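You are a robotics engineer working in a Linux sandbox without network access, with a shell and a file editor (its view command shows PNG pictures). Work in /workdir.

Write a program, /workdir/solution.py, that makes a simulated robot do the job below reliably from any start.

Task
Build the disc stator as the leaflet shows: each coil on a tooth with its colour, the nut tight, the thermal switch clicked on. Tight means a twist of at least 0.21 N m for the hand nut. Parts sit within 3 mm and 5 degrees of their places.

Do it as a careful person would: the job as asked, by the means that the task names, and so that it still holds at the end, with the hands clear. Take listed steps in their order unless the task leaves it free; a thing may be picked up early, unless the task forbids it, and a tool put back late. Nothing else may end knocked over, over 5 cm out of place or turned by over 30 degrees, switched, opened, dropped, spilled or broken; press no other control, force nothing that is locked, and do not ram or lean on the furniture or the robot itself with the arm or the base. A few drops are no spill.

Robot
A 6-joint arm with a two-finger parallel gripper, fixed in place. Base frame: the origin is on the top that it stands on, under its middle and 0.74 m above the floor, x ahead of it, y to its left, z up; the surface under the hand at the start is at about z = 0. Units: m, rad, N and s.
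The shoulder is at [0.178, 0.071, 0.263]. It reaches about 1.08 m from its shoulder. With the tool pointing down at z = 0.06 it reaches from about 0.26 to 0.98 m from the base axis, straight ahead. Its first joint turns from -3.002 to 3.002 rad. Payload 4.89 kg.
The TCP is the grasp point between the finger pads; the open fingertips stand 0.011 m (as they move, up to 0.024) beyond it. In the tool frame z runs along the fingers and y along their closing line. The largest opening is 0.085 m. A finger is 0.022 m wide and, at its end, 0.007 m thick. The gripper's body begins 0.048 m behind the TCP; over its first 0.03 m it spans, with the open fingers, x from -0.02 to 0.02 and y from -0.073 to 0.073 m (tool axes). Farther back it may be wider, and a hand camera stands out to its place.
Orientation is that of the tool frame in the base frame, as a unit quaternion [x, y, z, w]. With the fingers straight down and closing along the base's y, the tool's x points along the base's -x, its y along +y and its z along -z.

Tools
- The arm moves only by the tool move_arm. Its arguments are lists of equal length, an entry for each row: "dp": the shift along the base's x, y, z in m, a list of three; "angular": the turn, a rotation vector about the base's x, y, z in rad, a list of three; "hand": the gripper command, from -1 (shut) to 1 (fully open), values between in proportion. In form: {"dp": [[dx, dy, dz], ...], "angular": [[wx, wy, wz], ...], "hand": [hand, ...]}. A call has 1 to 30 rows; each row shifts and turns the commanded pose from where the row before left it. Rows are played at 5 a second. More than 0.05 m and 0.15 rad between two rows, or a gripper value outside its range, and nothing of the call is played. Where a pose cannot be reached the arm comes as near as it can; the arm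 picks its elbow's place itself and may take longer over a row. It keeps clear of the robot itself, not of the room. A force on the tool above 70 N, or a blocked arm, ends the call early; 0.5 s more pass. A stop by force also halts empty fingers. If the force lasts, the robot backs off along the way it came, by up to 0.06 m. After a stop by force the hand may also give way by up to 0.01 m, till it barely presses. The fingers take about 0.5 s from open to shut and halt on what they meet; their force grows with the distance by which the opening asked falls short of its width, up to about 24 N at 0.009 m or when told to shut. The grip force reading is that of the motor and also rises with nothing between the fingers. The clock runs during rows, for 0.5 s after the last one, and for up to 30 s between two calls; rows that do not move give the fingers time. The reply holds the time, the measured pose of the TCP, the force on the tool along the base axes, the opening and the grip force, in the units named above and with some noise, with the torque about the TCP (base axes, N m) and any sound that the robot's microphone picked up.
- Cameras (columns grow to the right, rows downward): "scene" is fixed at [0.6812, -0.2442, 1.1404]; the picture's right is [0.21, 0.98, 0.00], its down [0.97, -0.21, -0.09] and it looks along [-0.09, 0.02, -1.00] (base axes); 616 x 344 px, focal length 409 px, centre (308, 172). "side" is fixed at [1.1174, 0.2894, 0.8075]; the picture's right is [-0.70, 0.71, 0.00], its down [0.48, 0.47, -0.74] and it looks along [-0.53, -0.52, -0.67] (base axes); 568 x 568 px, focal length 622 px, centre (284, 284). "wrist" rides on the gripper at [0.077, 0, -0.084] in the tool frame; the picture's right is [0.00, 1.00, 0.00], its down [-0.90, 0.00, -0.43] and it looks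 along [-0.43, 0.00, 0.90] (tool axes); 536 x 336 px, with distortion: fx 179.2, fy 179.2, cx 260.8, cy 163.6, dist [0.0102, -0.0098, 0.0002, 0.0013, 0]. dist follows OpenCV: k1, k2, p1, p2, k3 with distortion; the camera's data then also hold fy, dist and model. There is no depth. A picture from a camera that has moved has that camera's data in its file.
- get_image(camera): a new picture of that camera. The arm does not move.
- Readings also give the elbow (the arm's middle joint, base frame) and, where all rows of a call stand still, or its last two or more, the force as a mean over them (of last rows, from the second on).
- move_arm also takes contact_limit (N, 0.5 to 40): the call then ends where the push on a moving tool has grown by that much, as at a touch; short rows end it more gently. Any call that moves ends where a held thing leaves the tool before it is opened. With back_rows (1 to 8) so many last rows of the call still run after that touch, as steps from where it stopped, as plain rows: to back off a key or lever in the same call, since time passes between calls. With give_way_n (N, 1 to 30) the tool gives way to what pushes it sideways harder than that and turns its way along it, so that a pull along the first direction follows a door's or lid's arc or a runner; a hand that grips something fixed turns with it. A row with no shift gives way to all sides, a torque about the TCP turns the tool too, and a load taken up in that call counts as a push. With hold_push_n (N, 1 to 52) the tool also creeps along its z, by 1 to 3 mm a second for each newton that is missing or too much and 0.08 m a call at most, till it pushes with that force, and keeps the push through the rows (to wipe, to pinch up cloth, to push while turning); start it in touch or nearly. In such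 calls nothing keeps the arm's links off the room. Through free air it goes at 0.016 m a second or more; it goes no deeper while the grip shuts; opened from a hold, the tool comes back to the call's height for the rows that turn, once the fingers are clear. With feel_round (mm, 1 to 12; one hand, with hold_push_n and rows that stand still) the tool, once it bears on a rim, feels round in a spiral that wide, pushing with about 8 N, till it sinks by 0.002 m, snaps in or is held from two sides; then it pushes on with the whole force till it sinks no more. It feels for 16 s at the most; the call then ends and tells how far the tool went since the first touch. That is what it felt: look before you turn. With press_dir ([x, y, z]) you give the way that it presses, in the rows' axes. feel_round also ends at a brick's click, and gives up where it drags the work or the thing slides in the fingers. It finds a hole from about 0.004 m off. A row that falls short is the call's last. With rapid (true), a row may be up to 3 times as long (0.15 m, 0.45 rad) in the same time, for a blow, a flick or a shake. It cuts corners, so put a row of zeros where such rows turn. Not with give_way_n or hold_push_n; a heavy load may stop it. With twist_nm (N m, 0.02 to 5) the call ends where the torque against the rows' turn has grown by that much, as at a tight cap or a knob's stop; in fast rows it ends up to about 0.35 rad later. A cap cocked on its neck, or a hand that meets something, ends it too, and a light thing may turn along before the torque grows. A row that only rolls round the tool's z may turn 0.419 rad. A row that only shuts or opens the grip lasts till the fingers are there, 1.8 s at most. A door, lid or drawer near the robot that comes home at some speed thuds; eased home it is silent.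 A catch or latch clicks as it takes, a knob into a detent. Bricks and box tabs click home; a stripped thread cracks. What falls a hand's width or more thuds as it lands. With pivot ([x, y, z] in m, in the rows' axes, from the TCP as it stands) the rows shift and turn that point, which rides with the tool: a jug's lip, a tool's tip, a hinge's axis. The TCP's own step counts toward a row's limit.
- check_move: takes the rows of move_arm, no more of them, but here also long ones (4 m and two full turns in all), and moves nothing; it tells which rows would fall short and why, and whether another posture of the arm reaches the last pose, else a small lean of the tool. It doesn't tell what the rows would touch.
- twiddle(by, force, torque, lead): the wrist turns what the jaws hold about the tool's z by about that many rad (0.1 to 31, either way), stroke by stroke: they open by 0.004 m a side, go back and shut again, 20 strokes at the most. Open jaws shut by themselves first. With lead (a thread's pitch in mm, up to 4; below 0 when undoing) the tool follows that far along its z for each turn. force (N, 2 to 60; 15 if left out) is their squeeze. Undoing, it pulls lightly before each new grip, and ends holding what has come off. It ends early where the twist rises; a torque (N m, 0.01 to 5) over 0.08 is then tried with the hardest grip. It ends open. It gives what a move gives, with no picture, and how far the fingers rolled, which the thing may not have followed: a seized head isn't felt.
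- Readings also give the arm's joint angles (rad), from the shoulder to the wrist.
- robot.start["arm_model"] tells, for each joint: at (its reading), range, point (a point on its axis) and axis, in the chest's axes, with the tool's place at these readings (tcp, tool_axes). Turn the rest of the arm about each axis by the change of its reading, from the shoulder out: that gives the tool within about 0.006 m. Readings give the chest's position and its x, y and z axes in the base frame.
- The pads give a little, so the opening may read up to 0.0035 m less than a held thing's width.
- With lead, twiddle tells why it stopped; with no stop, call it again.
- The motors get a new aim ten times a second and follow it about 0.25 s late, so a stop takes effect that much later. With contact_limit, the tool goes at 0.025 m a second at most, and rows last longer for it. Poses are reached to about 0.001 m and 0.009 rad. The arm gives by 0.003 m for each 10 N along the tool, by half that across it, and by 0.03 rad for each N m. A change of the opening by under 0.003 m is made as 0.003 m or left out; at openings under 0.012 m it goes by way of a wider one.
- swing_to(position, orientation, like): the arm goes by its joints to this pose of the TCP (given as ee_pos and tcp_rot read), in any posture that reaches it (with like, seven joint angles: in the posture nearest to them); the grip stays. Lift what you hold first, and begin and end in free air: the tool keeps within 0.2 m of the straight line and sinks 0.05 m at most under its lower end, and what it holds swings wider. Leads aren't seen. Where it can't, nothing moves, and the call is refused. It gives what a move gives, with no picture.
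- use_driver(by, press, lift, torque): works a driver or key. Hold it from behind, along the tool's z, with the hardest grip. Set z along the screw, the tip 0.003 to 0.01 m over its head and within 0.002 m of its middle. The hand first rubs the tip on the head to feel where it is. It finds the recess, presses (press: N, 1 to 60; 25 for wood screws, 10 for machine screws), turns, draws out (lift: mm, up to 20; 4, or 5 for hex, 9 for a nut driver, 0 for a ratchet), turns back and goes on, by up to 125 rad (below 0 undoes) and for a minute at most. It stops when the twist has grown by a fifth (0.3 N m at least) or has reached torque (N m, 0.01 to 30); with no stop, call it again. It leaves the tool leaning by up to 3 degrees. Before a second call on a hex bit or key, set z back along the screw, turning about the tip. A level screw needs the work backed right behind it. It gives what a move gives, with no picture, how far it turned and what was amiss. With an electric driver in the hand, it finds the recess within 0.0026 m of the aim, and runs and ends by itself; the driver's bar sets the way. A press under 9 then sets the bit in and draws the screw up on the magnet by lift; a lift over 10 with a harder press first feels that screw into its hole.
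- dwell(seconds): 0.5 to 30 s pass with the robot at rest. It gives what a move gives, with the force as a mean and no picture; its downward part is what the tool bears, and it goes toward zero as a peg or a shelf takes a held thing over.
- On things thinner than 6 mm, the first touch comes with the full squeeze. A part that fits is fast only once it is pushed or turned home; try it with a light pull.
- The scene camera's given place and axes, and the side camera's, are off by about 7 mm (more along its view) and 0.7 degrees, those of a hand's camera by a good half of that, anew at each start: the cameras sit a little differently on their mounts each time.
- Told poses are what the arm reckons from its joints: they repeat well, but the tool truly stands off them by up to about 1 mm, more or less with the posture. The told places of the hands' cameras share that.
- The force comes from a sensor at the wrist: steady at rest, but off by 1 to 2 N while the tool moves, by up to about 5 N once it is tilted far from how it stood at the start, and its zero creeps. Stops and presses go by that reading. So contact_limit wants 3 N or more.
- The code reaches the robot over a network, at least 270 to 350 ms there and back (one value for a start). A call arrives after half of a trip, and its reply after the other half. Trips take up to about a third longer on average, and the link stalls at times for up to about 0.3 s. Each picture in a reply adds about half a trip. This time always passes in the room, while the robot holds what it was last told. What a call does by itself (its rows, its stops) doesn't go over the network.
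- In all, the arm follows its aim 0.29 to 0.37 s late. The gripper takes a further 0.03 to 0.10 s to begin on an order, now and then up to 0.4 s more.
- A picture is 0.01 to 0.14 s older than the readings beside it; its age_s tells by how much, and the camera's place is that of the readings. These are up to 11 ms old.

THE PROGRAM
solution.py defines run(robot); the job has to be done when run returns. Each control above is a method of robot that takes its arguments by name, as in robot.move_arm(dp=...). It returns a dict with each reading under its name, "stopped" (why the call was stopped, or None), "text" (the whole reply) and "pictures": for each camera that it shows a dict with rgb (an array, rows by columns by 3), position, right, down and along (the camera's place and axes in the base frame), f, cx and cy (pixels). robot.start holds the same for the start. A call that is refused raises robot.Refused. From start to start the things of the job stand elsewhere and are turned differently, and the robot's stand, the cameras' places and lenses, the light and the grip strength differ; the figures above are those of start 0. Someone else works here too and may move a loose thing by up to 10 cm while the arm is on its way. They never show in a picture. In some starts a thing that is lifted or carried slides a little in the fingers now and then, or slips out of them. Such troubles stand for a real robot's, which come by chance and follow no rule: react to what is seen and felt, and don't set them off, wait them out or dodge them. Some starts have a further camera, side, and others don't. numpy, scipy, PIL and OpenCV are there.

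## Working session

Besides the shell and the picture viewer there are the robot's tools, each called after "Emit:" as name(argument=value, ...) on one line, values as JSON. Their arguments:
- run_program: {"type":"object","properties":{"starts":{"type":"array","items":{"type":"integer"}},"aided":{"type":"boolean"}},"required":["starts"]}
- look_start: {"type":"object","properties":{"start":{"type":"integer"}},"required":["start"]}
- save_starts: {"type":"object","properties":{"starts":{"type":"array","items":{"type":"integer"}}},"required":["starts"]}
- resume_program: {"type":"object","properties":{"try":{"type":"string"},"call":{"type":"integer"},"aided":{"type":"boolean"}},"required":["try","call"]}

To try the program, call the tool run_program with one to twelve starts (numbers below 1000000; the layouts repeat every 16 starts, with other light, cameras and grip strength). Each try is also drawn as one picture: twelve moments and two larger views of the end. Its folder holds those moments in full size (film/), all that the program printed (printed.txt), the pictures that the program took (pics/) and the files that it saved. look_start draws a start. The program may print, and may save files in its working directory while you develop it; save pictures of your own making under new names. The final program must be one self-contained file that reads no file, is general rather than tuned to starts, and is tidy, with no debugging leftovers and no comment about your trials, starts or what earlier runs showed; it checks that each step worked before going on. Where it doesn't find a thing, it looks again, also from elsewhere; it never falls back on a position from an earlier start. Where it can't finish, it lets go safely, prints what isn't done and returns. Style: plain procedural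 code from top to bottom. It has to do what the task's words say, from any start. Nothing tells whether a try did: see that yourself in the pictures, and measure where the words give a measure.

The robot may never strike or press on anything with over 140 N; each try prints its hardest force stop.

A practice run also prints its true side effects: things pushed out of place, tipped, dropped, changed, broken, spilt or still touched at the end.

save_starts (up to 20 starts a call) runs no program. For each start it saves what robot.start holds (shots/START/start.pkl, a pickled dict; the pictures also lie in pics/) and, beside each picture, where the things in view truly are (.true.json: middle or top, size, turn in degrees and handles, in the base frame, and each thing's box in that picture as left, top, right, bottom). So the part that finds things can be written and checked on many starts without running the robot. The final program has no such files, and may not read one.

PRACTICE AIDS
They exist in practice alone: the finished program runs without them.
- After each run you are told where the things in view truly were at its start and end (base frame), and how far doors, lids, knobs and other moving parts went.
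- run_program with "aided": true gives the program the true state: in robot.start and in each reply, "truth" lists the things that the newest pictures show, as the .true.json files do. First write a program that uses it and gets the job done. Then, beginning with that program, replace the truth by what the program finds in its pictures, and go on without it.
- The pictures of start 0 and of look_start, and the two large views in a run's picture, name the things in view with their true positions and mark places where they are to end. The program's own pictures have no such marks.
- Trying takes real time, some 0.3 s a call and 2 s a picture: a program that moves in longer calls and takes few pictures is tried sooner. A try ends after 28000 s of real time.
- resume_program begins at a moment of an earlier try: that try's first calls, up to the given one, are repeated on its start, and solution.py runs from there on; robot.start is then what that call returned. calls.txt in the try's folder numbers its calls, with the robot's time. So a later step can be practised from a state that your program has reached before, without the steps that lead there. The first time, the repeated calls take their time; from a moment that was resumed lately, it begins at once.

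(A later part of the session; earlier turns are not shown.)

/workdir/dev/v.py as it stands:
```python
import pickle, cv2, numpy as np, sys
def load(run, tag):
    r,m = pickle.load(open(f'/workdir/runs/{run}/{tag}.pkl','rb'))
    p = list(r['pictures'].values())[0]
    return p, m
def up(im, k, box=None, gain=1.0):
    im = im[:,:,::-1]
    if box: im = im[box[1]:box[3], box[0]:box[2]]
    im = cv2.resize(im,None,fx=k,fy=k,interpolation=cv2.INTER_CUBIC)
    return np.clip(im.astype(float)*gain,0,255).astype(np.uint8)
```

View /workdir/runs/003_start0/film.png

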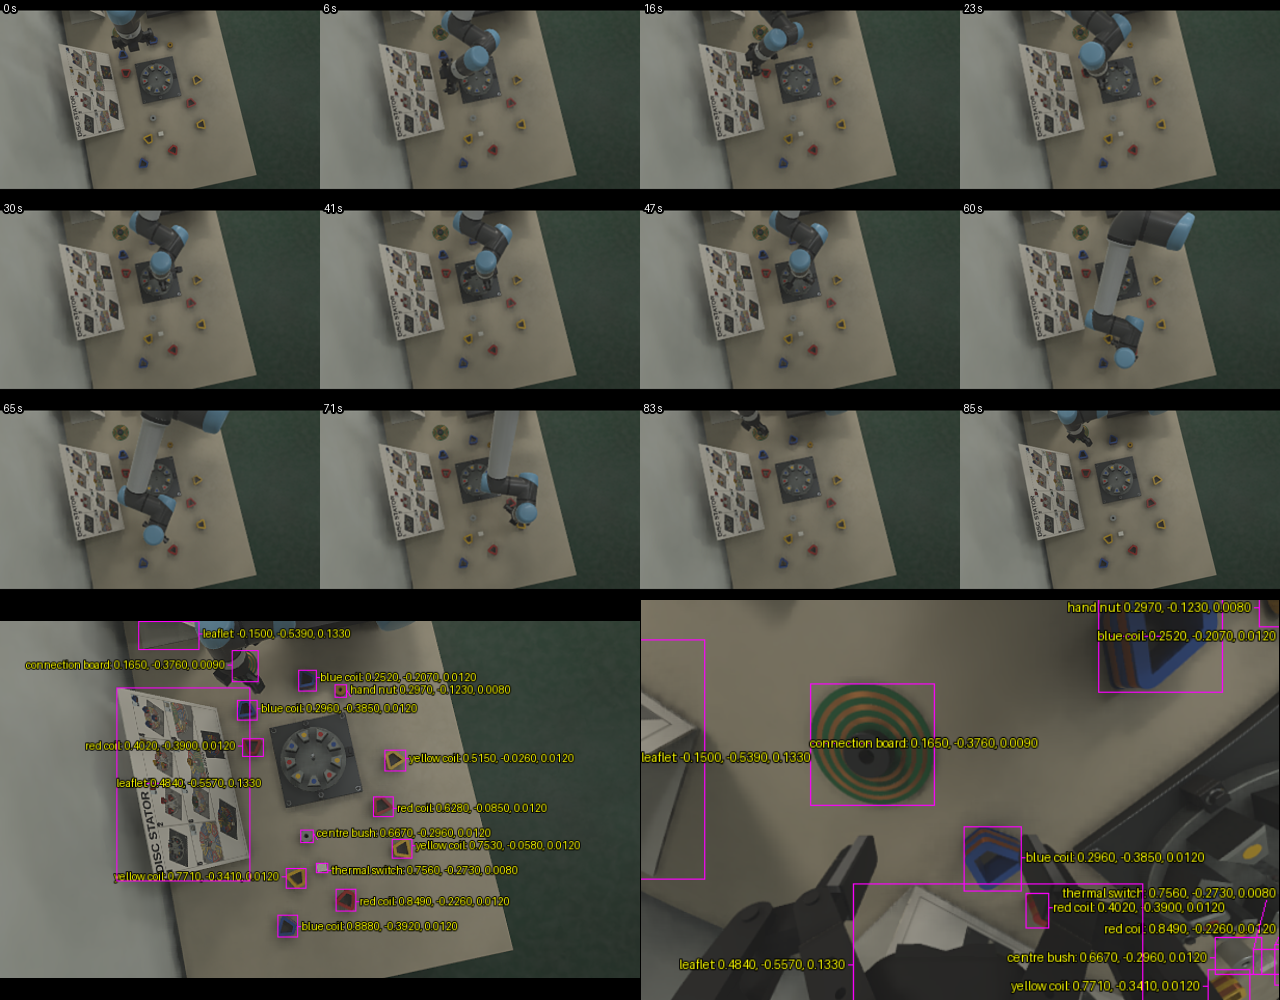

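```bash
cd /workdir; cat > dev/xlib.py <<'EOF'
import pickle
import numpy as np
from scipy.spatial.transform import Rotation as Rot
S = {}
UP=np.array([0,0,1.])
def rot(v): return Rot.from_rotvec(v).as_matrix()
def tool(yaw, pitch=0.0):
    """yaw: direction of the tool's x axis; pitch>0 raises the camera's side"""
    x = np.array([np.cos(yaw), np.sin(yaw), 0]); z = np.array([0,0,-1.])
    return np.column_stack([x, np.cross(z, x), z]) @ rot([0,pitch,0])
def ik(p,R):
    z=R[:,2]; wc=p-0.242*z-[0.06,0,0.263]; r=np.hypot(wc[0],wc[1])
    if r<0.14: return None
    q1=np.arctan2(wc[1],wc[0])-np.arcsin(0.134/r)
    e=np.array([np.cos(q1),np.sin(q1),0]); n=np.array([-e[1],e[0],0])
    d=np.cross(z,n); d/=np.linalg.norm(d)
    w=wc-0.1*d; u,v=w@e,w[2]
    c=(u*u+v*v-0.425**2-0.392**2)/(2*0.425*0.392)
    if abs(c)>1: return None
    q3=np.arccos(c); q2=np.arctan2(u,v)-np.arctan2(0.392*np.sin(q3),0.425+0.392*c)
    q4=q2+q3-np.arctan2(-d[2],d@e)
    return np.array([q1,q2,q3,q4,np.arccos(z@n),np.arctan2(np.cross(-d,R[:,0])@z,-d@R[:,0])])
def fk(q):
    R=rot([0,0,q[0]]); p=np.array([0.06,0,0.263])
    p=p+R@[0.425*np.sin(q[1])+0.392*np.sin(q[1]+q[2]),0.134,0.425*np.cos(q[1])+0.392*np.cos(q[1]+q[2])]
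    R=R@rot([0,q[1]+q[2]-q[3],0]); p=p+0.1*R[:,0]
    R=R@rot([np.pi/2-q[4],0,0])@np.diag([-1.,1,-1])@rot([0,0,q[5]])
    return p+0.242*R[:,2],R
def init(robot):
    S['robot']=robot; S['r']=robot.start; S['h']=1.0
def pose():
    return np.array(S['r']['ee_pos']), Rot.from_quat(S['r']['tcp_rot']).as_matrix()
def go(p=None, R=None, h=None, step=0.045, extra=0, **kw):
    p0,R0=pose()
    p = p0 if p is None else np.array(p,float); R = R0 if R is None else R; h = S['h'] if h is None else h
    q0,q1=ik(p0,R0),ik(p,R)
    assert q1 is not None and abs(q1[5])<3.03, q1
    n=int(max(1,np.ceil(np.linalg.norm(p-p0)/step),np.ceil(np.abs(q1-q0).max()/0.13)))
    while True:
        Rs=[fk(q0+(q1-q0)*k/n)[1] for k in range(n+1)]
        ws=[Rot.from_matrix(b@a.T).as_rotvec() for a,b in zip(Rs,Rs[1:])]
        if max(np.linalg.norm(w) for w in ws)<0.148: break
        n+=1
    rows=[((p-p0)/n,w) for w in ws]+[(np.zeros(3),np.zeros(3))]*extra
    while rows:
        c,rows=rows[:30],rows[30:]
        r = S['robot'].move_arm(dp=[a.tolist() for a,b in c], angular=[b.tolist() for a,b in c], hand=[h]*len(c), **kw)
        if r['stopped'] or 'out of reach' in r['text']:
            print('STOP', r['text']); break
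    S['h'],S['r']=h,r
    return r
def snap(tag, cam='wrist'):
    r = S['robot'].get_image(camera=cam)
    r.pop('truth',None)
    pickle.dump((r,S['r']), open(f'{tag}.pkl','wb'))
    return r
def aim(target, yaw, pitch, dist, ang):
    """pose that has target at dist from the camera, ang above the picture's middle"""
    R=tool(yaw,pitch); a=-0.4455+ang
    return np.array(target)-R@(np.array([0.0768,0,-0.0845])+dist*np.array([np.sin(a),0,np.cos(a)])),R
EOF
cd dev; python3 -c "
from xlib import *
from v import *
np.set_printoptions(precision=3,suppress=True)
for t in 'a0 l1 l4 c2'.split():
    m=load('003_start0',t)[1]; p,R=np.array(m['ee_pos']),Rot.from_quat(m['tcp_rot']).as_matrix()
    q=ik(p,R); print(q,m['joint angles'],fk(q)[0]-p,abs(fk(q)[1]-R).max())
print(tool(0,0.5))
for pit,d,a in [(0,0.11,0.3),(-0.5,0.09,0.4),(-0.7,0.085,0.45),(-0.6,0.075,0.5)]:
    p,R=aim([0,0,0.008],0,pit,d,a); print(p,p+R@[0.0768,0,-0.0845])
"; cd ..
cat dev/xlib.py > solution.py; cat >> solution.py <<'EOF'
def run(robot):
    init(robot)
    np.set_printoptions(precision=4,suppress=True)
    sw=np.array([0.756,-0.273,0.008]); B=np.array([0.485,-0.215,0.04])
    go([0.6,-0.25,0.2])
    for k,yaw in enumerate([1.57,2.4,3.14,3.9,4.71]):
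        p,R=aim(sw,yaw,0,0.13,0.35); go(p+[0,0,0.05],R); go(p,R,extra=2); snap('s%d'%k)
        p,R=aim(sw,yaw,-0.55,0.095,0.45); go(p+[0,0,0.03],R); r=go(p,R,extra=2); snap('t%d'%k); go(p+[0,0,0.06],R)
    go([0.6,-0.25,0.15],tool(np.pi))
    for k,yaw in enumerate([4.71,3.9,3.14,2.36,1.57,0.78,0]):
        p,R=aim(B,yaw,0,0.15,0.25); go(p+[0,0,0.02],R); go(p,R,extra=2); snap('b%d'%k)
        p,R=aim(B,yaw,-0.5,0.16,0.25); go(p,R,extra=2); snap('c%d'%k)
    H=np.array([0.485,-0.115,0.02])
    for k,yaw in enumerate([0.3,1.57,2.3,3.0]):
        p,R=aim(H,yaw,-0.45,0.11,0.5); go(p+[0,0,0.05],R); r=go(p,R,extra=2); print(p); snap('h%d'%k); go(p+[0,0,0.05],R)
    go([0.55,-0.15,0.12],tool(np.pi))
    for nm,c in dict(coil=(0.628,-0.085,0.02),bush=(0.667,-0.296,0.02),nut=(0.297,-0.123,0.012),board=(0.165,-0.376,0.01)).items():
        for k,(yaw,pit,d,a) in enumerate([(1.57,0,0.12,0.44),(2.9,0,0.11,0.1),(1.3,-0.55,0.1,0.4)]):
            if nm in('nut','board') and k==1: yaw=2.0
            p,R=aim(c,yaw,pit,d,a); go([*pose()[0][:2],0.13]); go([p[0],p[1],0.13],R); go(p,R,extra=2); snap(nm+str(k))
    go([*pose()[0][:2],0.13]); go([0.5,-0.2,0.13],tool(np.pi))
    print('steps')
    for d in [(0,0,0)]*2+[(0.0003,0,0)]*5+[(-0.0003,0,0)]*5+[(0,0.0005,0)]*3+[(0,-0.0005,0)]*3+[(0,0,-0.01),(0,0,0),(0,0,-0.01),(0,0,0.02),(0,0,0)]:
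        r=robot.move_arm(dp=[d],angular=[[0,0,0]],hand=[1]); print(d,r['ee_pos'],r['tcp_rot'],r['force'])
    for h in [0.8,0.5,0.2,0,-0.2,-0.5,-0.8,-1]:
        r=robot.move_arm(dp=[[0,0,0]],angular=[[0,0,0]],hand=[h]); print(h,r['opening'],r['finger_force'],r['clock']); S['r']=r; snap('g%d'%round(h*10))
    print(robot.check_move(dp=[[-0.334,0.066,-0.12]],angular=[[0,0,0]],hand=[1]))
    print(robot.check_move(dp=[[0.5,-0.1,-0.12]],angular=[[0,0,0]],hand=[1]))
    snap('scene','scene'); snap('side','side')
EOF
```

```text
[-0.884  0.133  1.951  2.083  1.569  0.687] [-0.883, 0.133, 0.0, 1.951, 2.084, 1.569, 0.688] [-0.  0.  0.] 3.3306690738754696e-16
[-0.776  0.583  1.686  2.72   1.988  0.7  ] [-0.777, 0.583, 0.0, 1.686, 2.719, 1.986, 0.7] [0. 0. 0.] 2.220446049250313e-16
[-1.089  0.427  2.323  3.297  1.835  0.409] [-1.087, 0.426, 0.0, 2.323, 3.295, 1.836, 0.41] [ 0. -0.  0.] 3.3306690738754696e-16
[-0.649  0.323  2.293  2.617  1.571 -2.218] [-0.649, 0.323, 0.0, 2.292, 2.616, 1.569, -2.218] [-0.  0. -0.] 5.551115123125783e-16
[[ 0.878  0.     0.479]
 [ 0.    -1.     0.   ]
 [ 0.479  0.    -0.878]]
[-0.061  0.     0.032] [0.016 0.    0.117]
[-0.061  0.     0.048] [0.047 0.    0.085]
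[-0.059  0.     0.058] [0.054 0.    0.073]
[-0.072  0.     0.046] [0.039 0.    0.072]
```

```bash
cd /workdir; sed -i 's/aim(sw,yaw,-0.55,0.095,0.45)/aim(sw,yaw,-0.6,0.115,0.2)/' solution.py
```

```text
(no output)
```

Emit:
run_program(starts=[0])

```text
start 0: the program ran to its end; ended at 264 s after 182 calls; force stops 0; side effects: none; picture: runs/004_start0/film.png
truly, at the start (base frame, m): red coil middle [0.402, -0.39, 0.012], turned 166.0 degrees; yellow coil middle [0.771, -0.341, 0.012], turned -168.0 degrees; blue coil middle [0.888, -0.392, 0.012], turned -116.0 degrees; red coil middle [0.628, -0.085, 0.012], turned 12.0 degrees; yellow coil middle [0.753, -0.058, 0.012], turned 89.0 degrees; blue coil middle [0.252, -0.207, 0.012], turned -111.0 degrees; red coil middle [0.849, -0.226, 0.012], turned -36.0 degrees; yellow coil middle [0.515, -0.026, 0.012], turned 21.0 degrees; blue coil middle [0.296, -0.385, 0.012], turned -3.0 degrees; centre bush middle [0.667, -0.296, 0.012], turned 52.0 degrees; connection board middle [0.165, -0.376, 0.009], turned 15.0 degrees; hand nut middle [0.297, -0.123, 0.008], turned -142.0 degrees; thermal switch middle [0.756, -0.273, 0.008], turned -2.0 degrees; leaflet middle [0.484, -0.557, 0.133], turned -179.0 degrees
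truly, at the end (base frame, m): red coil middle [0.402, -0.39, 0.012], turned 166.0 degrees; yellow coil middle [0.771, -0.341, 0.012], turned -168.0 degrees; blue coil middle [0.888, -0.392, 0.012], turned -116.0 degrees; red coil middle [0.628, -0.085, 0.012], turned 12.0 degrees; yellow coil middle [0.753, -0.058, 0.012], turned 89.0 degrees; blue coil middle [0.252, -0.207, 0.012], turned -111.0 degrees; red coil middle [0.849, -0.226, 0.012], turned -36.0 degrees; yellow coil middle [0.515, -0.026, 0.012], turned 21.0 degrees; blue coil middle [0.296, -0.385, 0.012], turned -3.0 degrees; centre bush middle [0.667, -0.296, 0.012], turned 52.0 degrees; connection board middle [0.165, -0.376, 0.009], turned 15.0 degrees; hand nut middle [0.297, -0.123, 0.008], turned -142.0 degrees; thermal switch middle [0.701, -0.336, 0.008], turned -6.0 degrees; leaflet middle [0.484, -0.557, 0.133], turned -179.0 degrees
0.0] [0.0, -0.3, 0.1]
(0.0003, 0, 0) [0.5015, -0.1999, 0.1305] [0.0, 1.0, 0.001, 0.0] [0.0, -0.3, 0.1]
(0.0003, 0, 0) [0.5015, -0.1999, 0.1305] [0.0, 1.0, 0.001, 0.0] [0.2, -0.3, 0.2]
(-0.0003, 0, 0) [0.5015, -0.1999, 0.1305] [0.0, 1.0, 0.001, 0.0] [0.0, -0.1, 0.2]
(-0.0003, 0, 0) [0.5015, -0.1999, 0.1305] [0.0, 1.0, 0.001, 0.0] [0.1, -0.3, 0.3]
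(-0.0003, 0, 0) [0.5015, -0.1999, 0.1305] [0.0, 1.0, 0.001, 0.0] [0.2, -0.3, 0.2]
(-0.0003, 0, 0) [0.5007, -0.1997, 0.1307] [0.0, 1.0, 0.001, 0.0] [0.4, 0.3, 0.3]
(-0.0003, 0, 0) [0.5008, -0.1998, 0.1307] [0.0, 1.0, 0.001, 0.0] [0.3, 0.2, -0.1]
(0, 0.0005, 0) [0.5008, -0.1998, 0.1307] [0.0, 1.0, 0.001, 0.0] [0.5, 0.1, 0.2]
(0, 0.0005, 0) [0.5009, -0.1987, 0.1306] [0.0, 1.0, 0.001, 0.0] [-0.1, -0.5, 0.2]
(0, 0.0005, 0) [0.5009, -0.1987, 0.1306] [0.0, 1.0, 0.001, 0.0] [-0.4, -0.3, 0.0]
(0, -0.0005, 0) [0.5009, -0.1987, 0.1306] [0.0, 1.0, 0.001, 0.0] [-0.4, -0.4, 0.0]
(0, -0.0005, 0) [0.5009, -0.1987, 0.1306] [0.0, 1.0, 0.001, 0.0] [-0.2, -0.4, 0.0]
(0, -0.0005, 0) [0.5008, -0.1996, 0.1305] [0.0, 1.0, 0.001, 0.0] [-0.4, -0.3, 0.0]
(0, 0, -0.01) [0.5004, -0.1995, 0.1199] [0.0, 1.0, 0.001, 0.0] [0.3, 0.6, 0.6]
(0, 0, 0) [0.5005, -0.1995, 0.1201] [0.0, 1.0, 0.001, 0.0] [0.5, 0.6, 0.4]
(0, 0, -0.01) [0.5008, -0.1997, 0.1098] [0.0, 1.0, 0.001, 0.0] [-0.4, 0.0, 0.0]
(0, 0, 0.02) [0.5002, -0.1994, 0.1305] [0.0, 1.0, 0.001, 0.001] [-0.3, 0.5, -0.2]
(0, 0, 0) [0.5003, -0.1994, 0.1306] [0.0, 1.0, 0.001, 0.0] [-0.3, 0.4, -0.2]
0.8 0.0773 0.1 248.9
0.5 0.064 0.1 250.7
0.2 0.0511 0.2 252.5
0 0.043 0.0 254.4
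-0.2 0.0339 0.1 256.2
-0.5 0.0213 0.0 258.0
-0.8 0.008 0.1 259.9
-1 0.0 18.7 261.7
{'stopped': None, 'text': "would fall short: row 1 (row 1: the arm would meet the robot's body; short by 0.133 m and 0.0 rad; no clear posture reaches the last pose from here; it does with the tool turned by [0.0, 0.262, 0.0] rad about the base axes)", 'would fall short': "row 1 (row 1: the arm would meet the robot's body; short by 0.133 m and 0.0 rad; no clear posture reaches the last pose from here; it does with the tool turned by [0.0, 0.262, 0.0] rad about the base axes)", 'pictures': {}}
{'stopped': None, 'text': 'would fall short: row 1 (row 1: joint 3 at its end (1 is at the shoulder); short by 0.061 m and 0.0 rad; no clear posture reaches the last pose from here)', 'would fall short': 'row 1 (row 1: joint 3 at its end (1 is at the shoulder); short by 0.061 m and 0.0 rad; no clear posture reaches the last pose from here)', 'pictures': {}}
```

```bash
cd /workdir/dev; head -30 ../runs/004_start0/printed.txt; cat >> v.py <<'EOF'
def proj(p, X):
    X=np.atleast_2d(X)-p['position']; x=X@p['right']; y=X@p['down']; z=X@p['along']; x=x/z; y=y/z
    k1,k2,p1,p2,k3=p.get('dist',np.zeros(5)); r=x*x+y*y; g=1+r*(k1+r*(k2+r*k3))
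    return np.column_stack([p['cx']+p['f']*(x*g+2*p1*x*y+p2*(r+2*x*x)), p['cy']+p.get('fy',p['f'])*(y*g+p1*(r+2*y*y)+2*p2*x*y)])
def crop(p,X,h,k,gain=1.0):
    u,v=proj(p,X)[0]; im=cv2.getRectSubPix(p['rgb'],(2*h,2*h),(float(round(u))+.5,float(round(v))+.5)); return up(im,k,None,gain)
EOF
python3 -c "
from v import *
R='004_start0'
cv2.imwrite('../tmp/a.png', np.vstack([np.hstack([up(load(R,a+str(i))[0]['rgb'],0.5) for i in range(5)]) for a in 'st']))
"
```

```text
[ 0.4243 -0.1338  0.0788]
[ 0.4849 -0.1785  0.0788]
[ 0.5273 -0.1624  0.0788]
[ 0.5479 -0.124   0.0788]
STOP clock: 197.0
ee_pos: [0.2872, -0.1726, 0.1299]
tcp_rot: [0.741, 0.629, -0.199, 0.124]
force: [0.3, -1.2, 1.4]
moment: [0.23, 0.0, -0.05]
opening: 0.0851
finger_force: 0.1
joint angles: [-0.775, -0.017, 0.0, 2.786, 2.995, 1.99, 0.911]
elbow: [0.06, 0.0101, 0.688]
out of reach, approached as far as the arm can: row 8 (row 8: the arm would meet the robot's body; short by 0.004 m and 0.122 rad)
joints allow a turn about the tool's z of: [0.0, -3.84]
chest position: [0.0001, -0.0001, 0.263]
chest axes: [[1.0, 0.0, 0.0], [0.0, 1.0, 0.0], [0.0, 0.0, 1.0]]
STOP clock: 198.1
ee_pos: [0.2873, -0.1725, 0.1299]
tcp_rot: [0.741, 0.629, -0.199, 0.124]
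force: [0.1, -1.2, 1.4]
moment: [0.23, -0.03, -0.05]
opening: 0.0851
finger_force: 0.1
joint angles: [-0.775, -0.017, 0.0, 2.786, 2.993, 1.99, 0.909]
elbow: [0.06, 0.0101, 0.688]
out of reach, approached as far as the arm can: row 1 (row 1: the arm would meet the robot's body; short by 0.011 m and 0.017 rad)
joints allow a turn about the tool's z of: [0.0, -3.84]
chest position: [0.0001, -0.0001, 0.263]
chest axes: [[1.0, 0.0, 0.0], [0.0, 1.0, 0.0], [0.0, 0.0, 1.0]]
```

View /workdir/tmp/a.png

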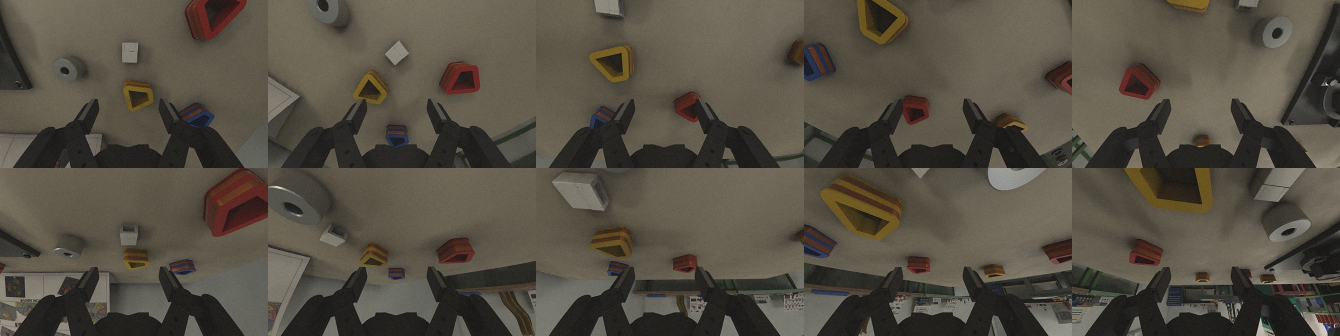

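```bash
cd /workdir/dev; python3 -c "
from v import *
R='004_start0'
A=[0.756,-0.273,0.008];B=[0.701,-0.336,0.008]
r1=[crop(load(R,t)[0],X,45,3.6,1.5) for t,X in [('s0',A),('t0',A),('s1',A),('t1',B)]]
r2=[crop(load(R,t)[0],X,60,2.7,1.5) for t,X in [('t2',B),('s2',B),('t4',B),('s4',B)]]
H=[0.485,-0.113,0.02]
r3=[crop(load(R,'h%d'%t)[0],H,45,3.6,2.5) for t in range(4)]
r4=[crop(load(R,t)[0],H,45,3.6,2.5) for t in ['b2','b3','b5','c4']]
cv2.imwrite('../tmp/a.png', np.vstack([np.hstack(r) for r in (r1,r2,r3,r4)]))
"
```

```text
(no output)
```

View /workdir/tmp/a.png

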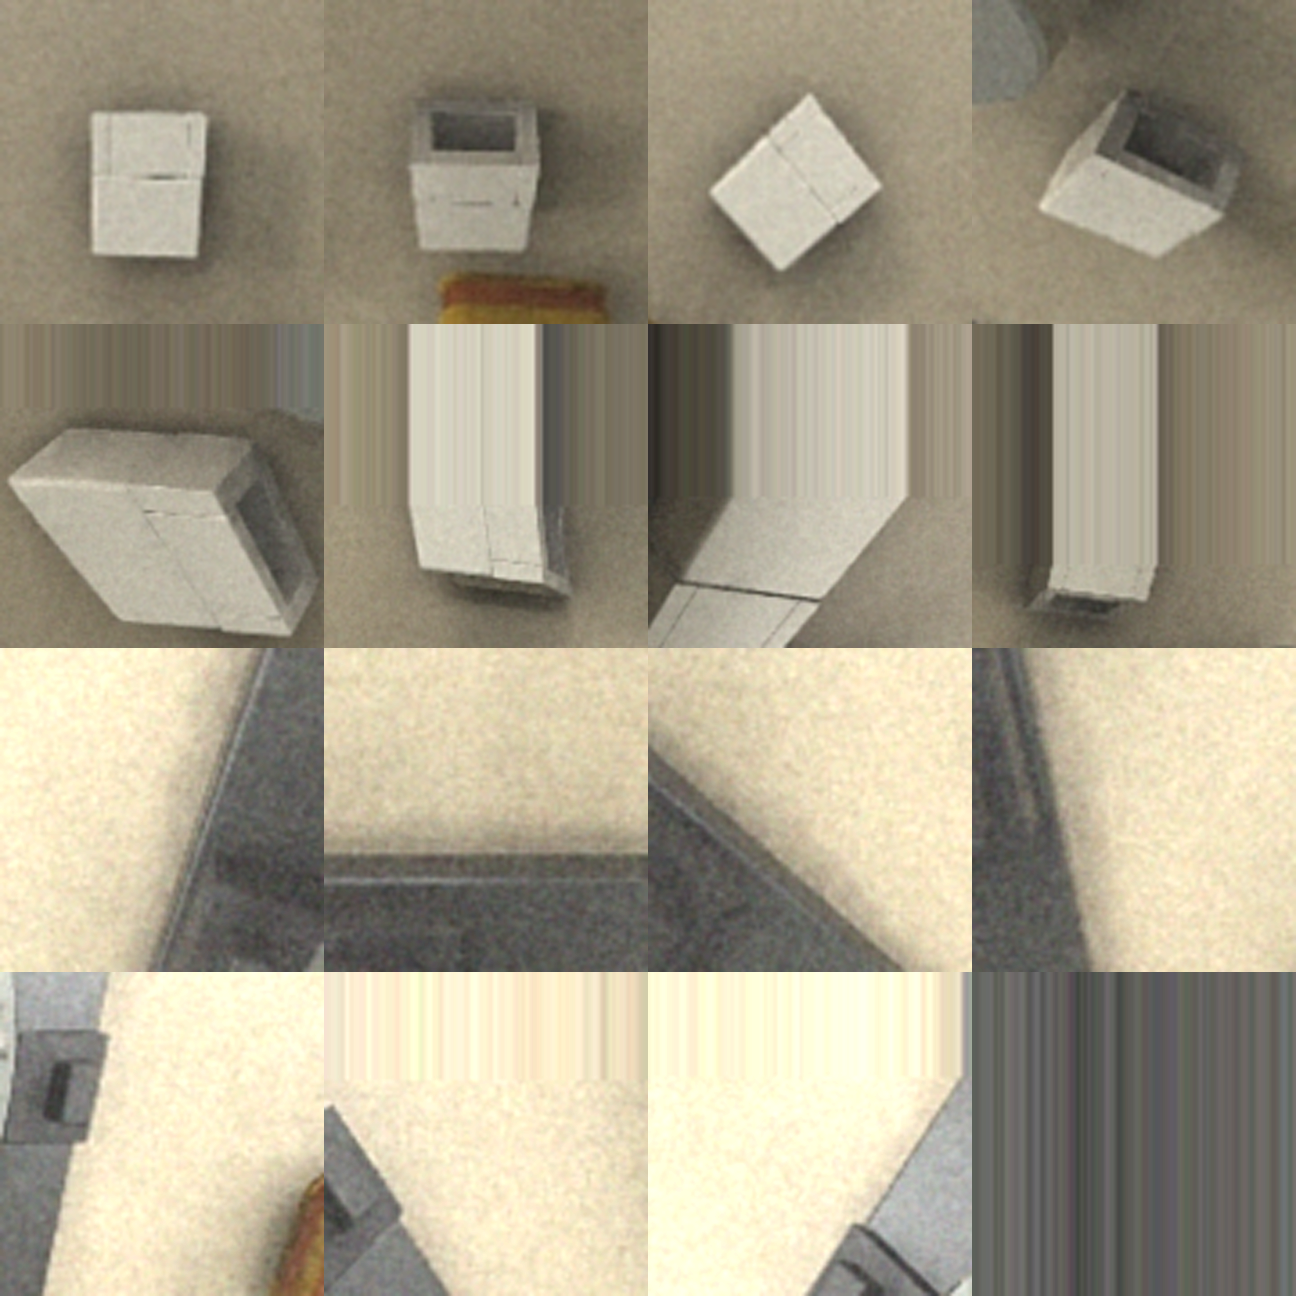

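```bash
cd /workdir/dev; cat > ba.py <<'EOF'
from v import *
from scipy.spatial.transform import Rotation as Rot
from scipy.optimize import least_squares
np.set_printoptions(precision=4,suppress=True,linewidth=150)
def corr(p,c):
    C=np.column_stack([p['right'],p['down'],p['along']]); C=Rot.from_matrix(C).as_matrix()
    q=dict(p); q['position']=p['position']+C@c[:3]; C=C@Rot.from_rotvec(c[3:6]).as_matrix()
    q['right'],q['down'],q['along']=C.T
    if len(c)>6: q['f']=p['f']*(1+c[6]); q['fy']=p['fy']*(1+c[6])
    if len(c)>7: q['dist']=p['dist']+[c[7],c[8],0,0,0]; q['cx']=p['cx']+c[9]*1000; q['cy']=p['cy']+c[10]*1000
    return q
def ortho(p,c,half,res,yaw=0):
    n=int(round(half/res)); g=np.arange(-n,n+1)*res; X,Y=np.meshgrid(g,-g)
    P=np.column_stack([c[0]+X.ravel()*np.cos(yaw)-Y.ravel()*np.sin(yaw),c[1]+X.ravel()*np.sin(yaw)+Y.ravel()*np.cos(yaw),np.full(X.size,c[2])])
    uv=proj(p,P).astype(np.float32).reshape(*X.shape,2)
    return cv2.remap(p['rgb'],uv[...,0],uv[...,1],cv2.INTER_CUBIC)
def back(p,uv,z):
    K=np.array([[p['f'],0,p['cx']],[0,p.get('fy',p['f']),p['cy']],[0,0,1]])
    n=cv2.undistortPoints(np.array(uv,float).reshape(-1,1,2),K,p.get('dist',np.zeros(5))).reshape(-1,2)
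    d=n[:,:1]*p['right']+n[:,1:]*p['down']+p['along']
    return p['position']+d*((z-p['position'][2])/d[:,2:])
def dot(p,X):
    u=proj(p,X)[0]
    if not(12<u[0]<524 and 12<u[1]<190): return None
    X=np.array(X)
    for it in range(2):
        o=ortho(p,X,0.010,0.0002).astype(float); s=o.max(2)-o.min(2); 
        g=np.arange(-50,51)*0.0002; A,Bq=np.meshgrid(g,-g); rr=np.hypot(A,Bq)
        hi=np.percentile(s,90); lo=np.percentile(s,25)
        if hi-lo<30: return None
        w=np.clip((s-lo)/(hi-lo)*2-0.5,0,1)*(rr<0.0098)
        X=X+[(w*A).sum()/w.sum(),(w*Bq).sum()/w.sum(),0]
    return proj(p,X)[0], np.sqrt(w.sum()/np.pi)*0.0002
if __name__=='__main__':
    R='004_start0'; tags=[a+str(i) for a in 'bc' for i in range(7)]
    P=[load(R,t)[0] for t in tags]
    x=np.array([0.485,-0.215,0.04,0.06,-np.pi/2]+[0]*11)
    def D(x): a=x[4]+np.arange(9)*2*np.pi/9; return np.column_stack([x[0]+x[3]*np.cos(a),x[1]+x[3]*np.sin(a),np.full(9,x[2])])
    for it in range(4):
        obs=[]
        for i,p in enumerate(P):
            for k,X in enumerate(D(x)):
                o=dot(corr(p,x[5:]),X)
                if o is not None and 0.004<o[1]<0.007: obs.append((i,k,o[0],o[1]))
        def res(y):
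            y=np.r_[y,np.zeros(16-len(y))]; U=[proj(corr(p,y[5:]),D(y)) for p in P]
            return np.concatenate([U[i][k]-u for i,k,u,_ in obs])
        for n in ((16,12,11) if it==3 else (11,)):
            s=least_squares(res,x[:n],loss='soft_l1',f_scale=0.5); print(len(obs),s.x,np.sqrt(np.mean(s.fun**2)),np.median([o[3] for o in obs]))
        x=np.r_[s.x,np.zeros(5)]
    r=s.fun.reshape(-1,2); I=np.array([o[0] for o in obs])
    for i in range(len(P)): print(tags[i],(I==i).sum(),r[I==i].mean(0),r[I==i].std(0))
    np.save('x0.npy',x)
EOF
python3 ba.py
```

```text
14 [ 0.4837 -0.2157  0.0501  0.0345 -1.5256 -0.021   0.0018  0.0683  0.0985  0.2123  0.035 ] 5.334065924352352 0.006349624223331799
14 [ 0.4839 -0.2221  0.0942  0.068  -2.3072  0.0125  0.0031 -0.0417 -0.2495 -0.2638  0.689 ] 8.678574695800627 0.004310845690694159
15 [ 0.4825 -0.2205  0.08    0.0526 -2.4835  0.0188  0.0122 -0.0002 -0.147  -0.4211  0.8337] 6.347554962188006 0.0059393410167260016
25 [ 0.4841 -0.2194  0.0575  0.0306 -2.2034  0.006  -0.0026  0.0692 -0.0446 -0.2403  0.5802 -0.0552 -0.0089 -0.018   0.0186  0.0037] 6.695735180646789 0.005226532988223674
25 [ 0.4839 -0.2191  0.0569  0.0292 -2.2644  0.0028 -0.0061  0.0707 -0.0068 -0.3032  0.6292 -0.0369] 7.006281460418358 0.005226532988223674
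25 [ 0.4838 -0.2189  0.0565  0.0286 -2.2888  0.0031 -0.0068  0.0699 -0.0099 -0.3073  0.6533] 6.963711035547076 0.005226532988223674
b0 0 [nan nan] [nan nan]
b1 7 [-0.5096  0.1754] [0.289  0.2744]
b2 2 [21.4503 -3.5323] [1.1972 0.5749]
b3 0 [nan nan] [nan nan]
b4 1 [0.2109 4.4216] [0. 0.]
b5 1 [7.9198 0.159 ] [0. 0.]
b6 1 [10.2094 -0.3044] [0. 0.]
c0 4 [5.0064 0.8634] [5.5847 1.3763]
c1 2 [5.6471 8.2689] [ 0.5217 10.8233]
c2 2 [-13.7316   2.1802] [0.7427 4.1648]
c3 3 [-1.6453 -0.6428] [2.1113 7.2753]
c4 0 [nan nan] [nan nan]
c5 1 [-1.7594 -0.8497] [0. 0.]
c6 1 [-0.3485 -2.7073] [0. 0.]/workdir/dev/ba.py:52: RuntimeWarning: Mean of empty slice.
  for i in range(len(P)): print(tags[i],(I==i).sum(),r[I==i].mean(0),r[I==i].std(0))
numpy/_core/_methods.py:136: RuntimeWarning: invalid value encountered in divide
  ret = um.true_divide(
numpy/_core/_methods.py:222: RuntimeWarning: Degrees of freedom <= 0 for slice
  ret = _var(a, axis=axis, dtype=dtype, out=out, ddof=ddof,
numpy/_core/_methods.py:180: RuntimeWarning: invalid value encountered in divide
  arrmean = um.true_divide(arrmean, div, out=arrmean,
numpy/_core/_methods.py:211: RuntimeWarning: invalid value encountered in divide
  ret = um.true_divide(
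```

```bash
cd /workdir/dev; python3 -c "
from ba import *
R='004_start0'
for t in ['b0','b2','b4','c2']:
    p=load(R,t)[0]; im=p['rgb'].astype(float); s=cv2.GaussianBlur((im.max(2)-im.min(2))/(im.max(2)+10),(0,0),1)
    n,l,st,c=cv2.connectedComponentsWithStats((s>0.4).astype(np.uint8))
    ok=[i for i in range(1,n) if 60<st[i,4]<500 and st[i,4]>0.65*st[i,2]*st[i,3]]
    X=back(p,c[ok],0.035); print(t,len(ok),X.mean(0),np.hypot(*(X-X.mean(0))[:,:2].T), np.degrees(np.arctan2(*(X-X.mean(0))[:,1::-1].T)).round())
"
```

```text
b0 7 [ 0.4762 -0.2289  0.035 ] [0.0661 0.0702 0.071  0.0645 0.0702 0.0647 0.066 ] [ -53. -132. -170.  -11.  152.   31.   73.]
b2 9 [ 0.4968 -0.247   0.035 ] [0.0845 0.0892 0.0777 0.0835 0.0638 0.0713 0.0504 0.0565 0.2375] [-177.  152. -145.  121. -109.   88.  -62.   47.  -18.]
b4 8 [ 0.4718 -0.2366  0.035 ] [0.0599 0.0639 0.0698 0.06   0.0746 0.0639 0.0696 0.0745] [  73.  117.  157.   27. -166.  -17.  -57.  -94.]
c2 8 [ 0.5445 -0.2511  0.035 ] [0.1273 0.1118 0.1122 0.0833 0.0834 0.0457 0.1842 0.2384] [ 159. -157.  137. -134.  114. -106.  -23.    5.]
```

```bash
cd /workdir/dev; sed -i 's/x=np.array(\[0.485,-0.215,0.04,0.06,-np.pi\/2\]/x=np.array([0.475,-0.235,0.035,0.065,-np.pi\/2]/' ba.py; python3 ba.py 2>&1 | head -20
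```

```text
51 [ 0.4706 -0.2349  0.0481  0.0634 -1.5709  0.0019 -0.0028 -0.0054 -0.0018  0.0052  0.0022] 0.2216410676796167 0.006607139398468128
108 [ 0.4699 -0.2357  0.0496  0.066  -1.5714  0.0018 -0.0011 -0.0126 -0.0022  0.0074  0.0038] 0.2012446677793022 0.00631863656736862
108 [ 0.4699 -0.2357  0.0496  0.066  -1.5714  0.0018 -0.0011 -0.0126 -0.0023  0.0074  0.0038] 0.20099966625730195 0.006548191744441075
108 [ 0.4699 -0.2359  0.0497  0.0662 -1.5686  0.0014 -0.001  -0.0134 -0.002   0.0062  0.0013  0.0019 -0.0019  0.0029 -0.0008 -0.0001] 0.18766320068874728 0.006547495236882221
108 [ 0.4699 -0.2358  0.0496  0.0661 -1.5713  0.0018 -0.0011 -0.013  -0.0023  0.0073  0.0037  0.0017] 0.20046840131920057 0.006547495236882221
108 [ 0.4699 -0.2357  0.0496  0.066  -1.5714  0.0018 -0.0011 -0.0126 -0.0023  0.0074  0.0038] 0.2010011433866913 0.006547495236882221
b0 8 [0.1239 0.1033] [0.1424 0.143 ]
b1 7 [-0.3201 -0.0552] [0.0939 0.0806]
b2 8 [-0.0867 -0.1584] [0.1209 0.0638]
b3 8 [-0.4321  0.124 ] [0.1154 0.0634]
b4 6 [-0.0921  0.0847] [0.089  0.0963]
b5 6 [-0.157 -0.205] [0.1176 0.04  ]
b6 6 [-0.0055  0.0062] [0.0798 0.0402]
c0 8 [-0.2821  0.0259] [0.2122 0.1133]
c1 8 [0.2127 0.1255] [0.0352 0.1454]
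c2 9 [ 0.1424 -0.0451] [0.1084 0.0795]
c3 9 [ 0.1931 -0.1081] [0.1217 0.0937]
c4 9 [ 0.2027 -0.0973] [0.1152 0.1023]
c5 8 [0.1616 0.2375] [0.0503 0.0557]
c6 8 [ 0.1697 -0.0042] [0.0431 0.0662]
```

```bash
cd /workdir/dev; cat >> ba.py <<'EOF'
def grid(o,half,res,step=0.005,gain=1.5):
    o=np.clip(o[:,:,::-1]*float(gain),0,255).astype(np.uint8).copy(); n=o.shape[0]//2
    for g in np.arange(-int(half/step),int(half/step)+1):
        for h in np.arange(-int(half/step),int(half/step)+1):
            u,v=int(round(n+g*step/res)),int(round(n+h*step/res))
            cv2.circle(o,(u,v),1 if (g or h) else 3,(0,255,0) if (g%2 or h%2) else (255,0,255),-1)
    return o
def cam(t,R='004_start0'): return corr(load(R,t)[0],np.load('x0.npy')[5:])
EOF
python3 -c "
from ba import *
x=np.load('x0.npy'); 
t=[0.4699+0.066*np.cos(np.radians(70)),-0.2357+0.066*np.sin(np.radians(70)),0.0496]
r1=[grid(ortho(cam(k),[0.628,-0.085,0.024],0.032,0.0002,np.radians(12)),0.032,0.0002) for k in ('coil0','coil1','coil2')]+[grid(ortho(cam('b4'),t,0.032,0.0002,np.radians(70)),0.032,0.0002)]
r2=[grid(ortho(cam(k),X,0.032,0.0002),0.032,0.0002) for k,X in (('bush0',[0.667,-0.296,0.024]),('bush2',[0.667,-0.296,0.024]),('nut0',[0.297,-0.123,0.016]),('board0',[0.165,-0.376,0.018]))]
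H=[0.4699,-0.2357+0.1,0.03]
r3=[grid(ortho(cam(k),H,0.032,0.0002),0.032,0.0002,gain=3) for k in ('h0','h1','h2','h3')]
r4=[crop(cam(k),H,32,321/64,3) for k in ('h0','h1','h2','h3')]
cv2.imwrite('../tmp/a.png', np.vstack([np.hstack(r) for r in (r1,r2,r3,r4)]))
"
```

```text
(no output)
```

View /workdir/tmp/a.png

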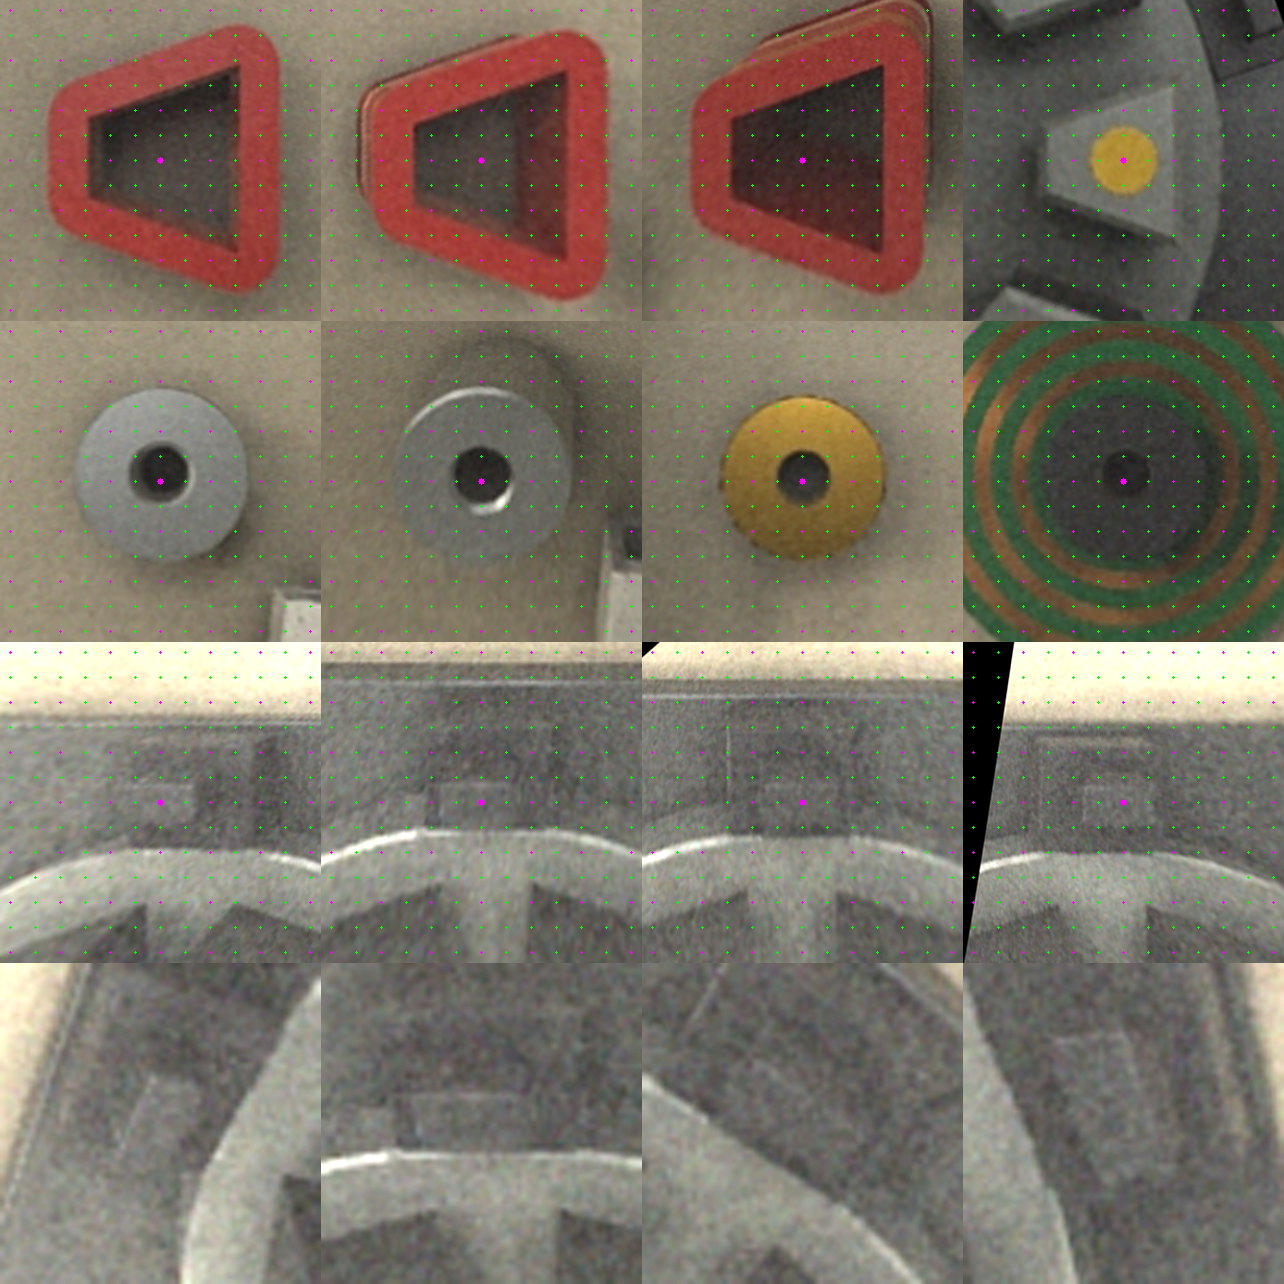

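```bash
cd /workdir/dev; cat > lay.py <<'EOF'
from ba import *
import json
def truth(i):
    T={}
    for c in ['scene','side','wrist']:
        try:
            for t in json.load(open(f'../shots/{i}/pics/000_{c}.true.json'))['things']: T.setdefault((t['name'],tuple(t['centre'])),t)
        except FileNotFoundError: pass
    return list(T.values())
def start(i): return pickle.load(open(f'../shots/{i}/start.pkl','rb'))
EOF
python3 -c "
from lay import *
out=[];out2=[]
for i in range(16):
    s=start(i); p=s['pictures']['side']
    T=truth(i); c=np.mean([t['centre'] for t in T if t['name']!='leaflet'],0); c[2]=0.03
    o=ortho(p,c,0.3,0.002).astype(np.float32); g=o.mean(2); m=cv2.blur(((g<0.55*np.median(g))&(g>0)).astype(np.float32),(100,100)); m[:60]=m[-60:]=0; m[:,:60]=m[:,-60:]=0
    v,u=np.unravel_index(m.argmax(),m.shape); B=c+[(u-150)*.002,(150-v)*.002,0.02]
    o=ortho(p,B,0.16,0.001); o=o*(110/np.median(o.mean(2)))*0.8; out.append(np.clip(o,0,255).astype(np.uint8)[:,:,::-1]); print(i,B)
cv2.imwrite('../tmp/a.png', np.vstack([np.hstack(out[4*r:4*r+4]) for r in range(4)]))
"
```

```text
0 [ 0.4928 -0.2125  0.05  ]
1 [ 0.5439 -0.2242  0.05  ]
2 [ 0.5644 -0.2708  0.05  ]
3 [ 0.5562 -0.2828  0.05  ]
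4 [ 0.3462 -0.647   0.05  ]
5 [ 0.4501 -0.2621  0.05  ]
6 [ 0.4958 -0.2228  0.05  ]
7 [ 0.2064 -0.526   0.05  ]
8 [ 0.5455 -0.265   0.05  ]
9 [ 0.5538 -0.2888  0.05  ]
10 [ 0.5935 -0.2585  0.05  ]
11 [ 0.5119 -0.2655  0.05  ]
12 [ 0.5589 -0.2562  0.05  ]
13 [ 0.1564 -0.5323  0.05  ]
14 [ 0.7019 -0.2223  0.05  ]
15 [ 0.5004 -0.2622  0.05  ]
```

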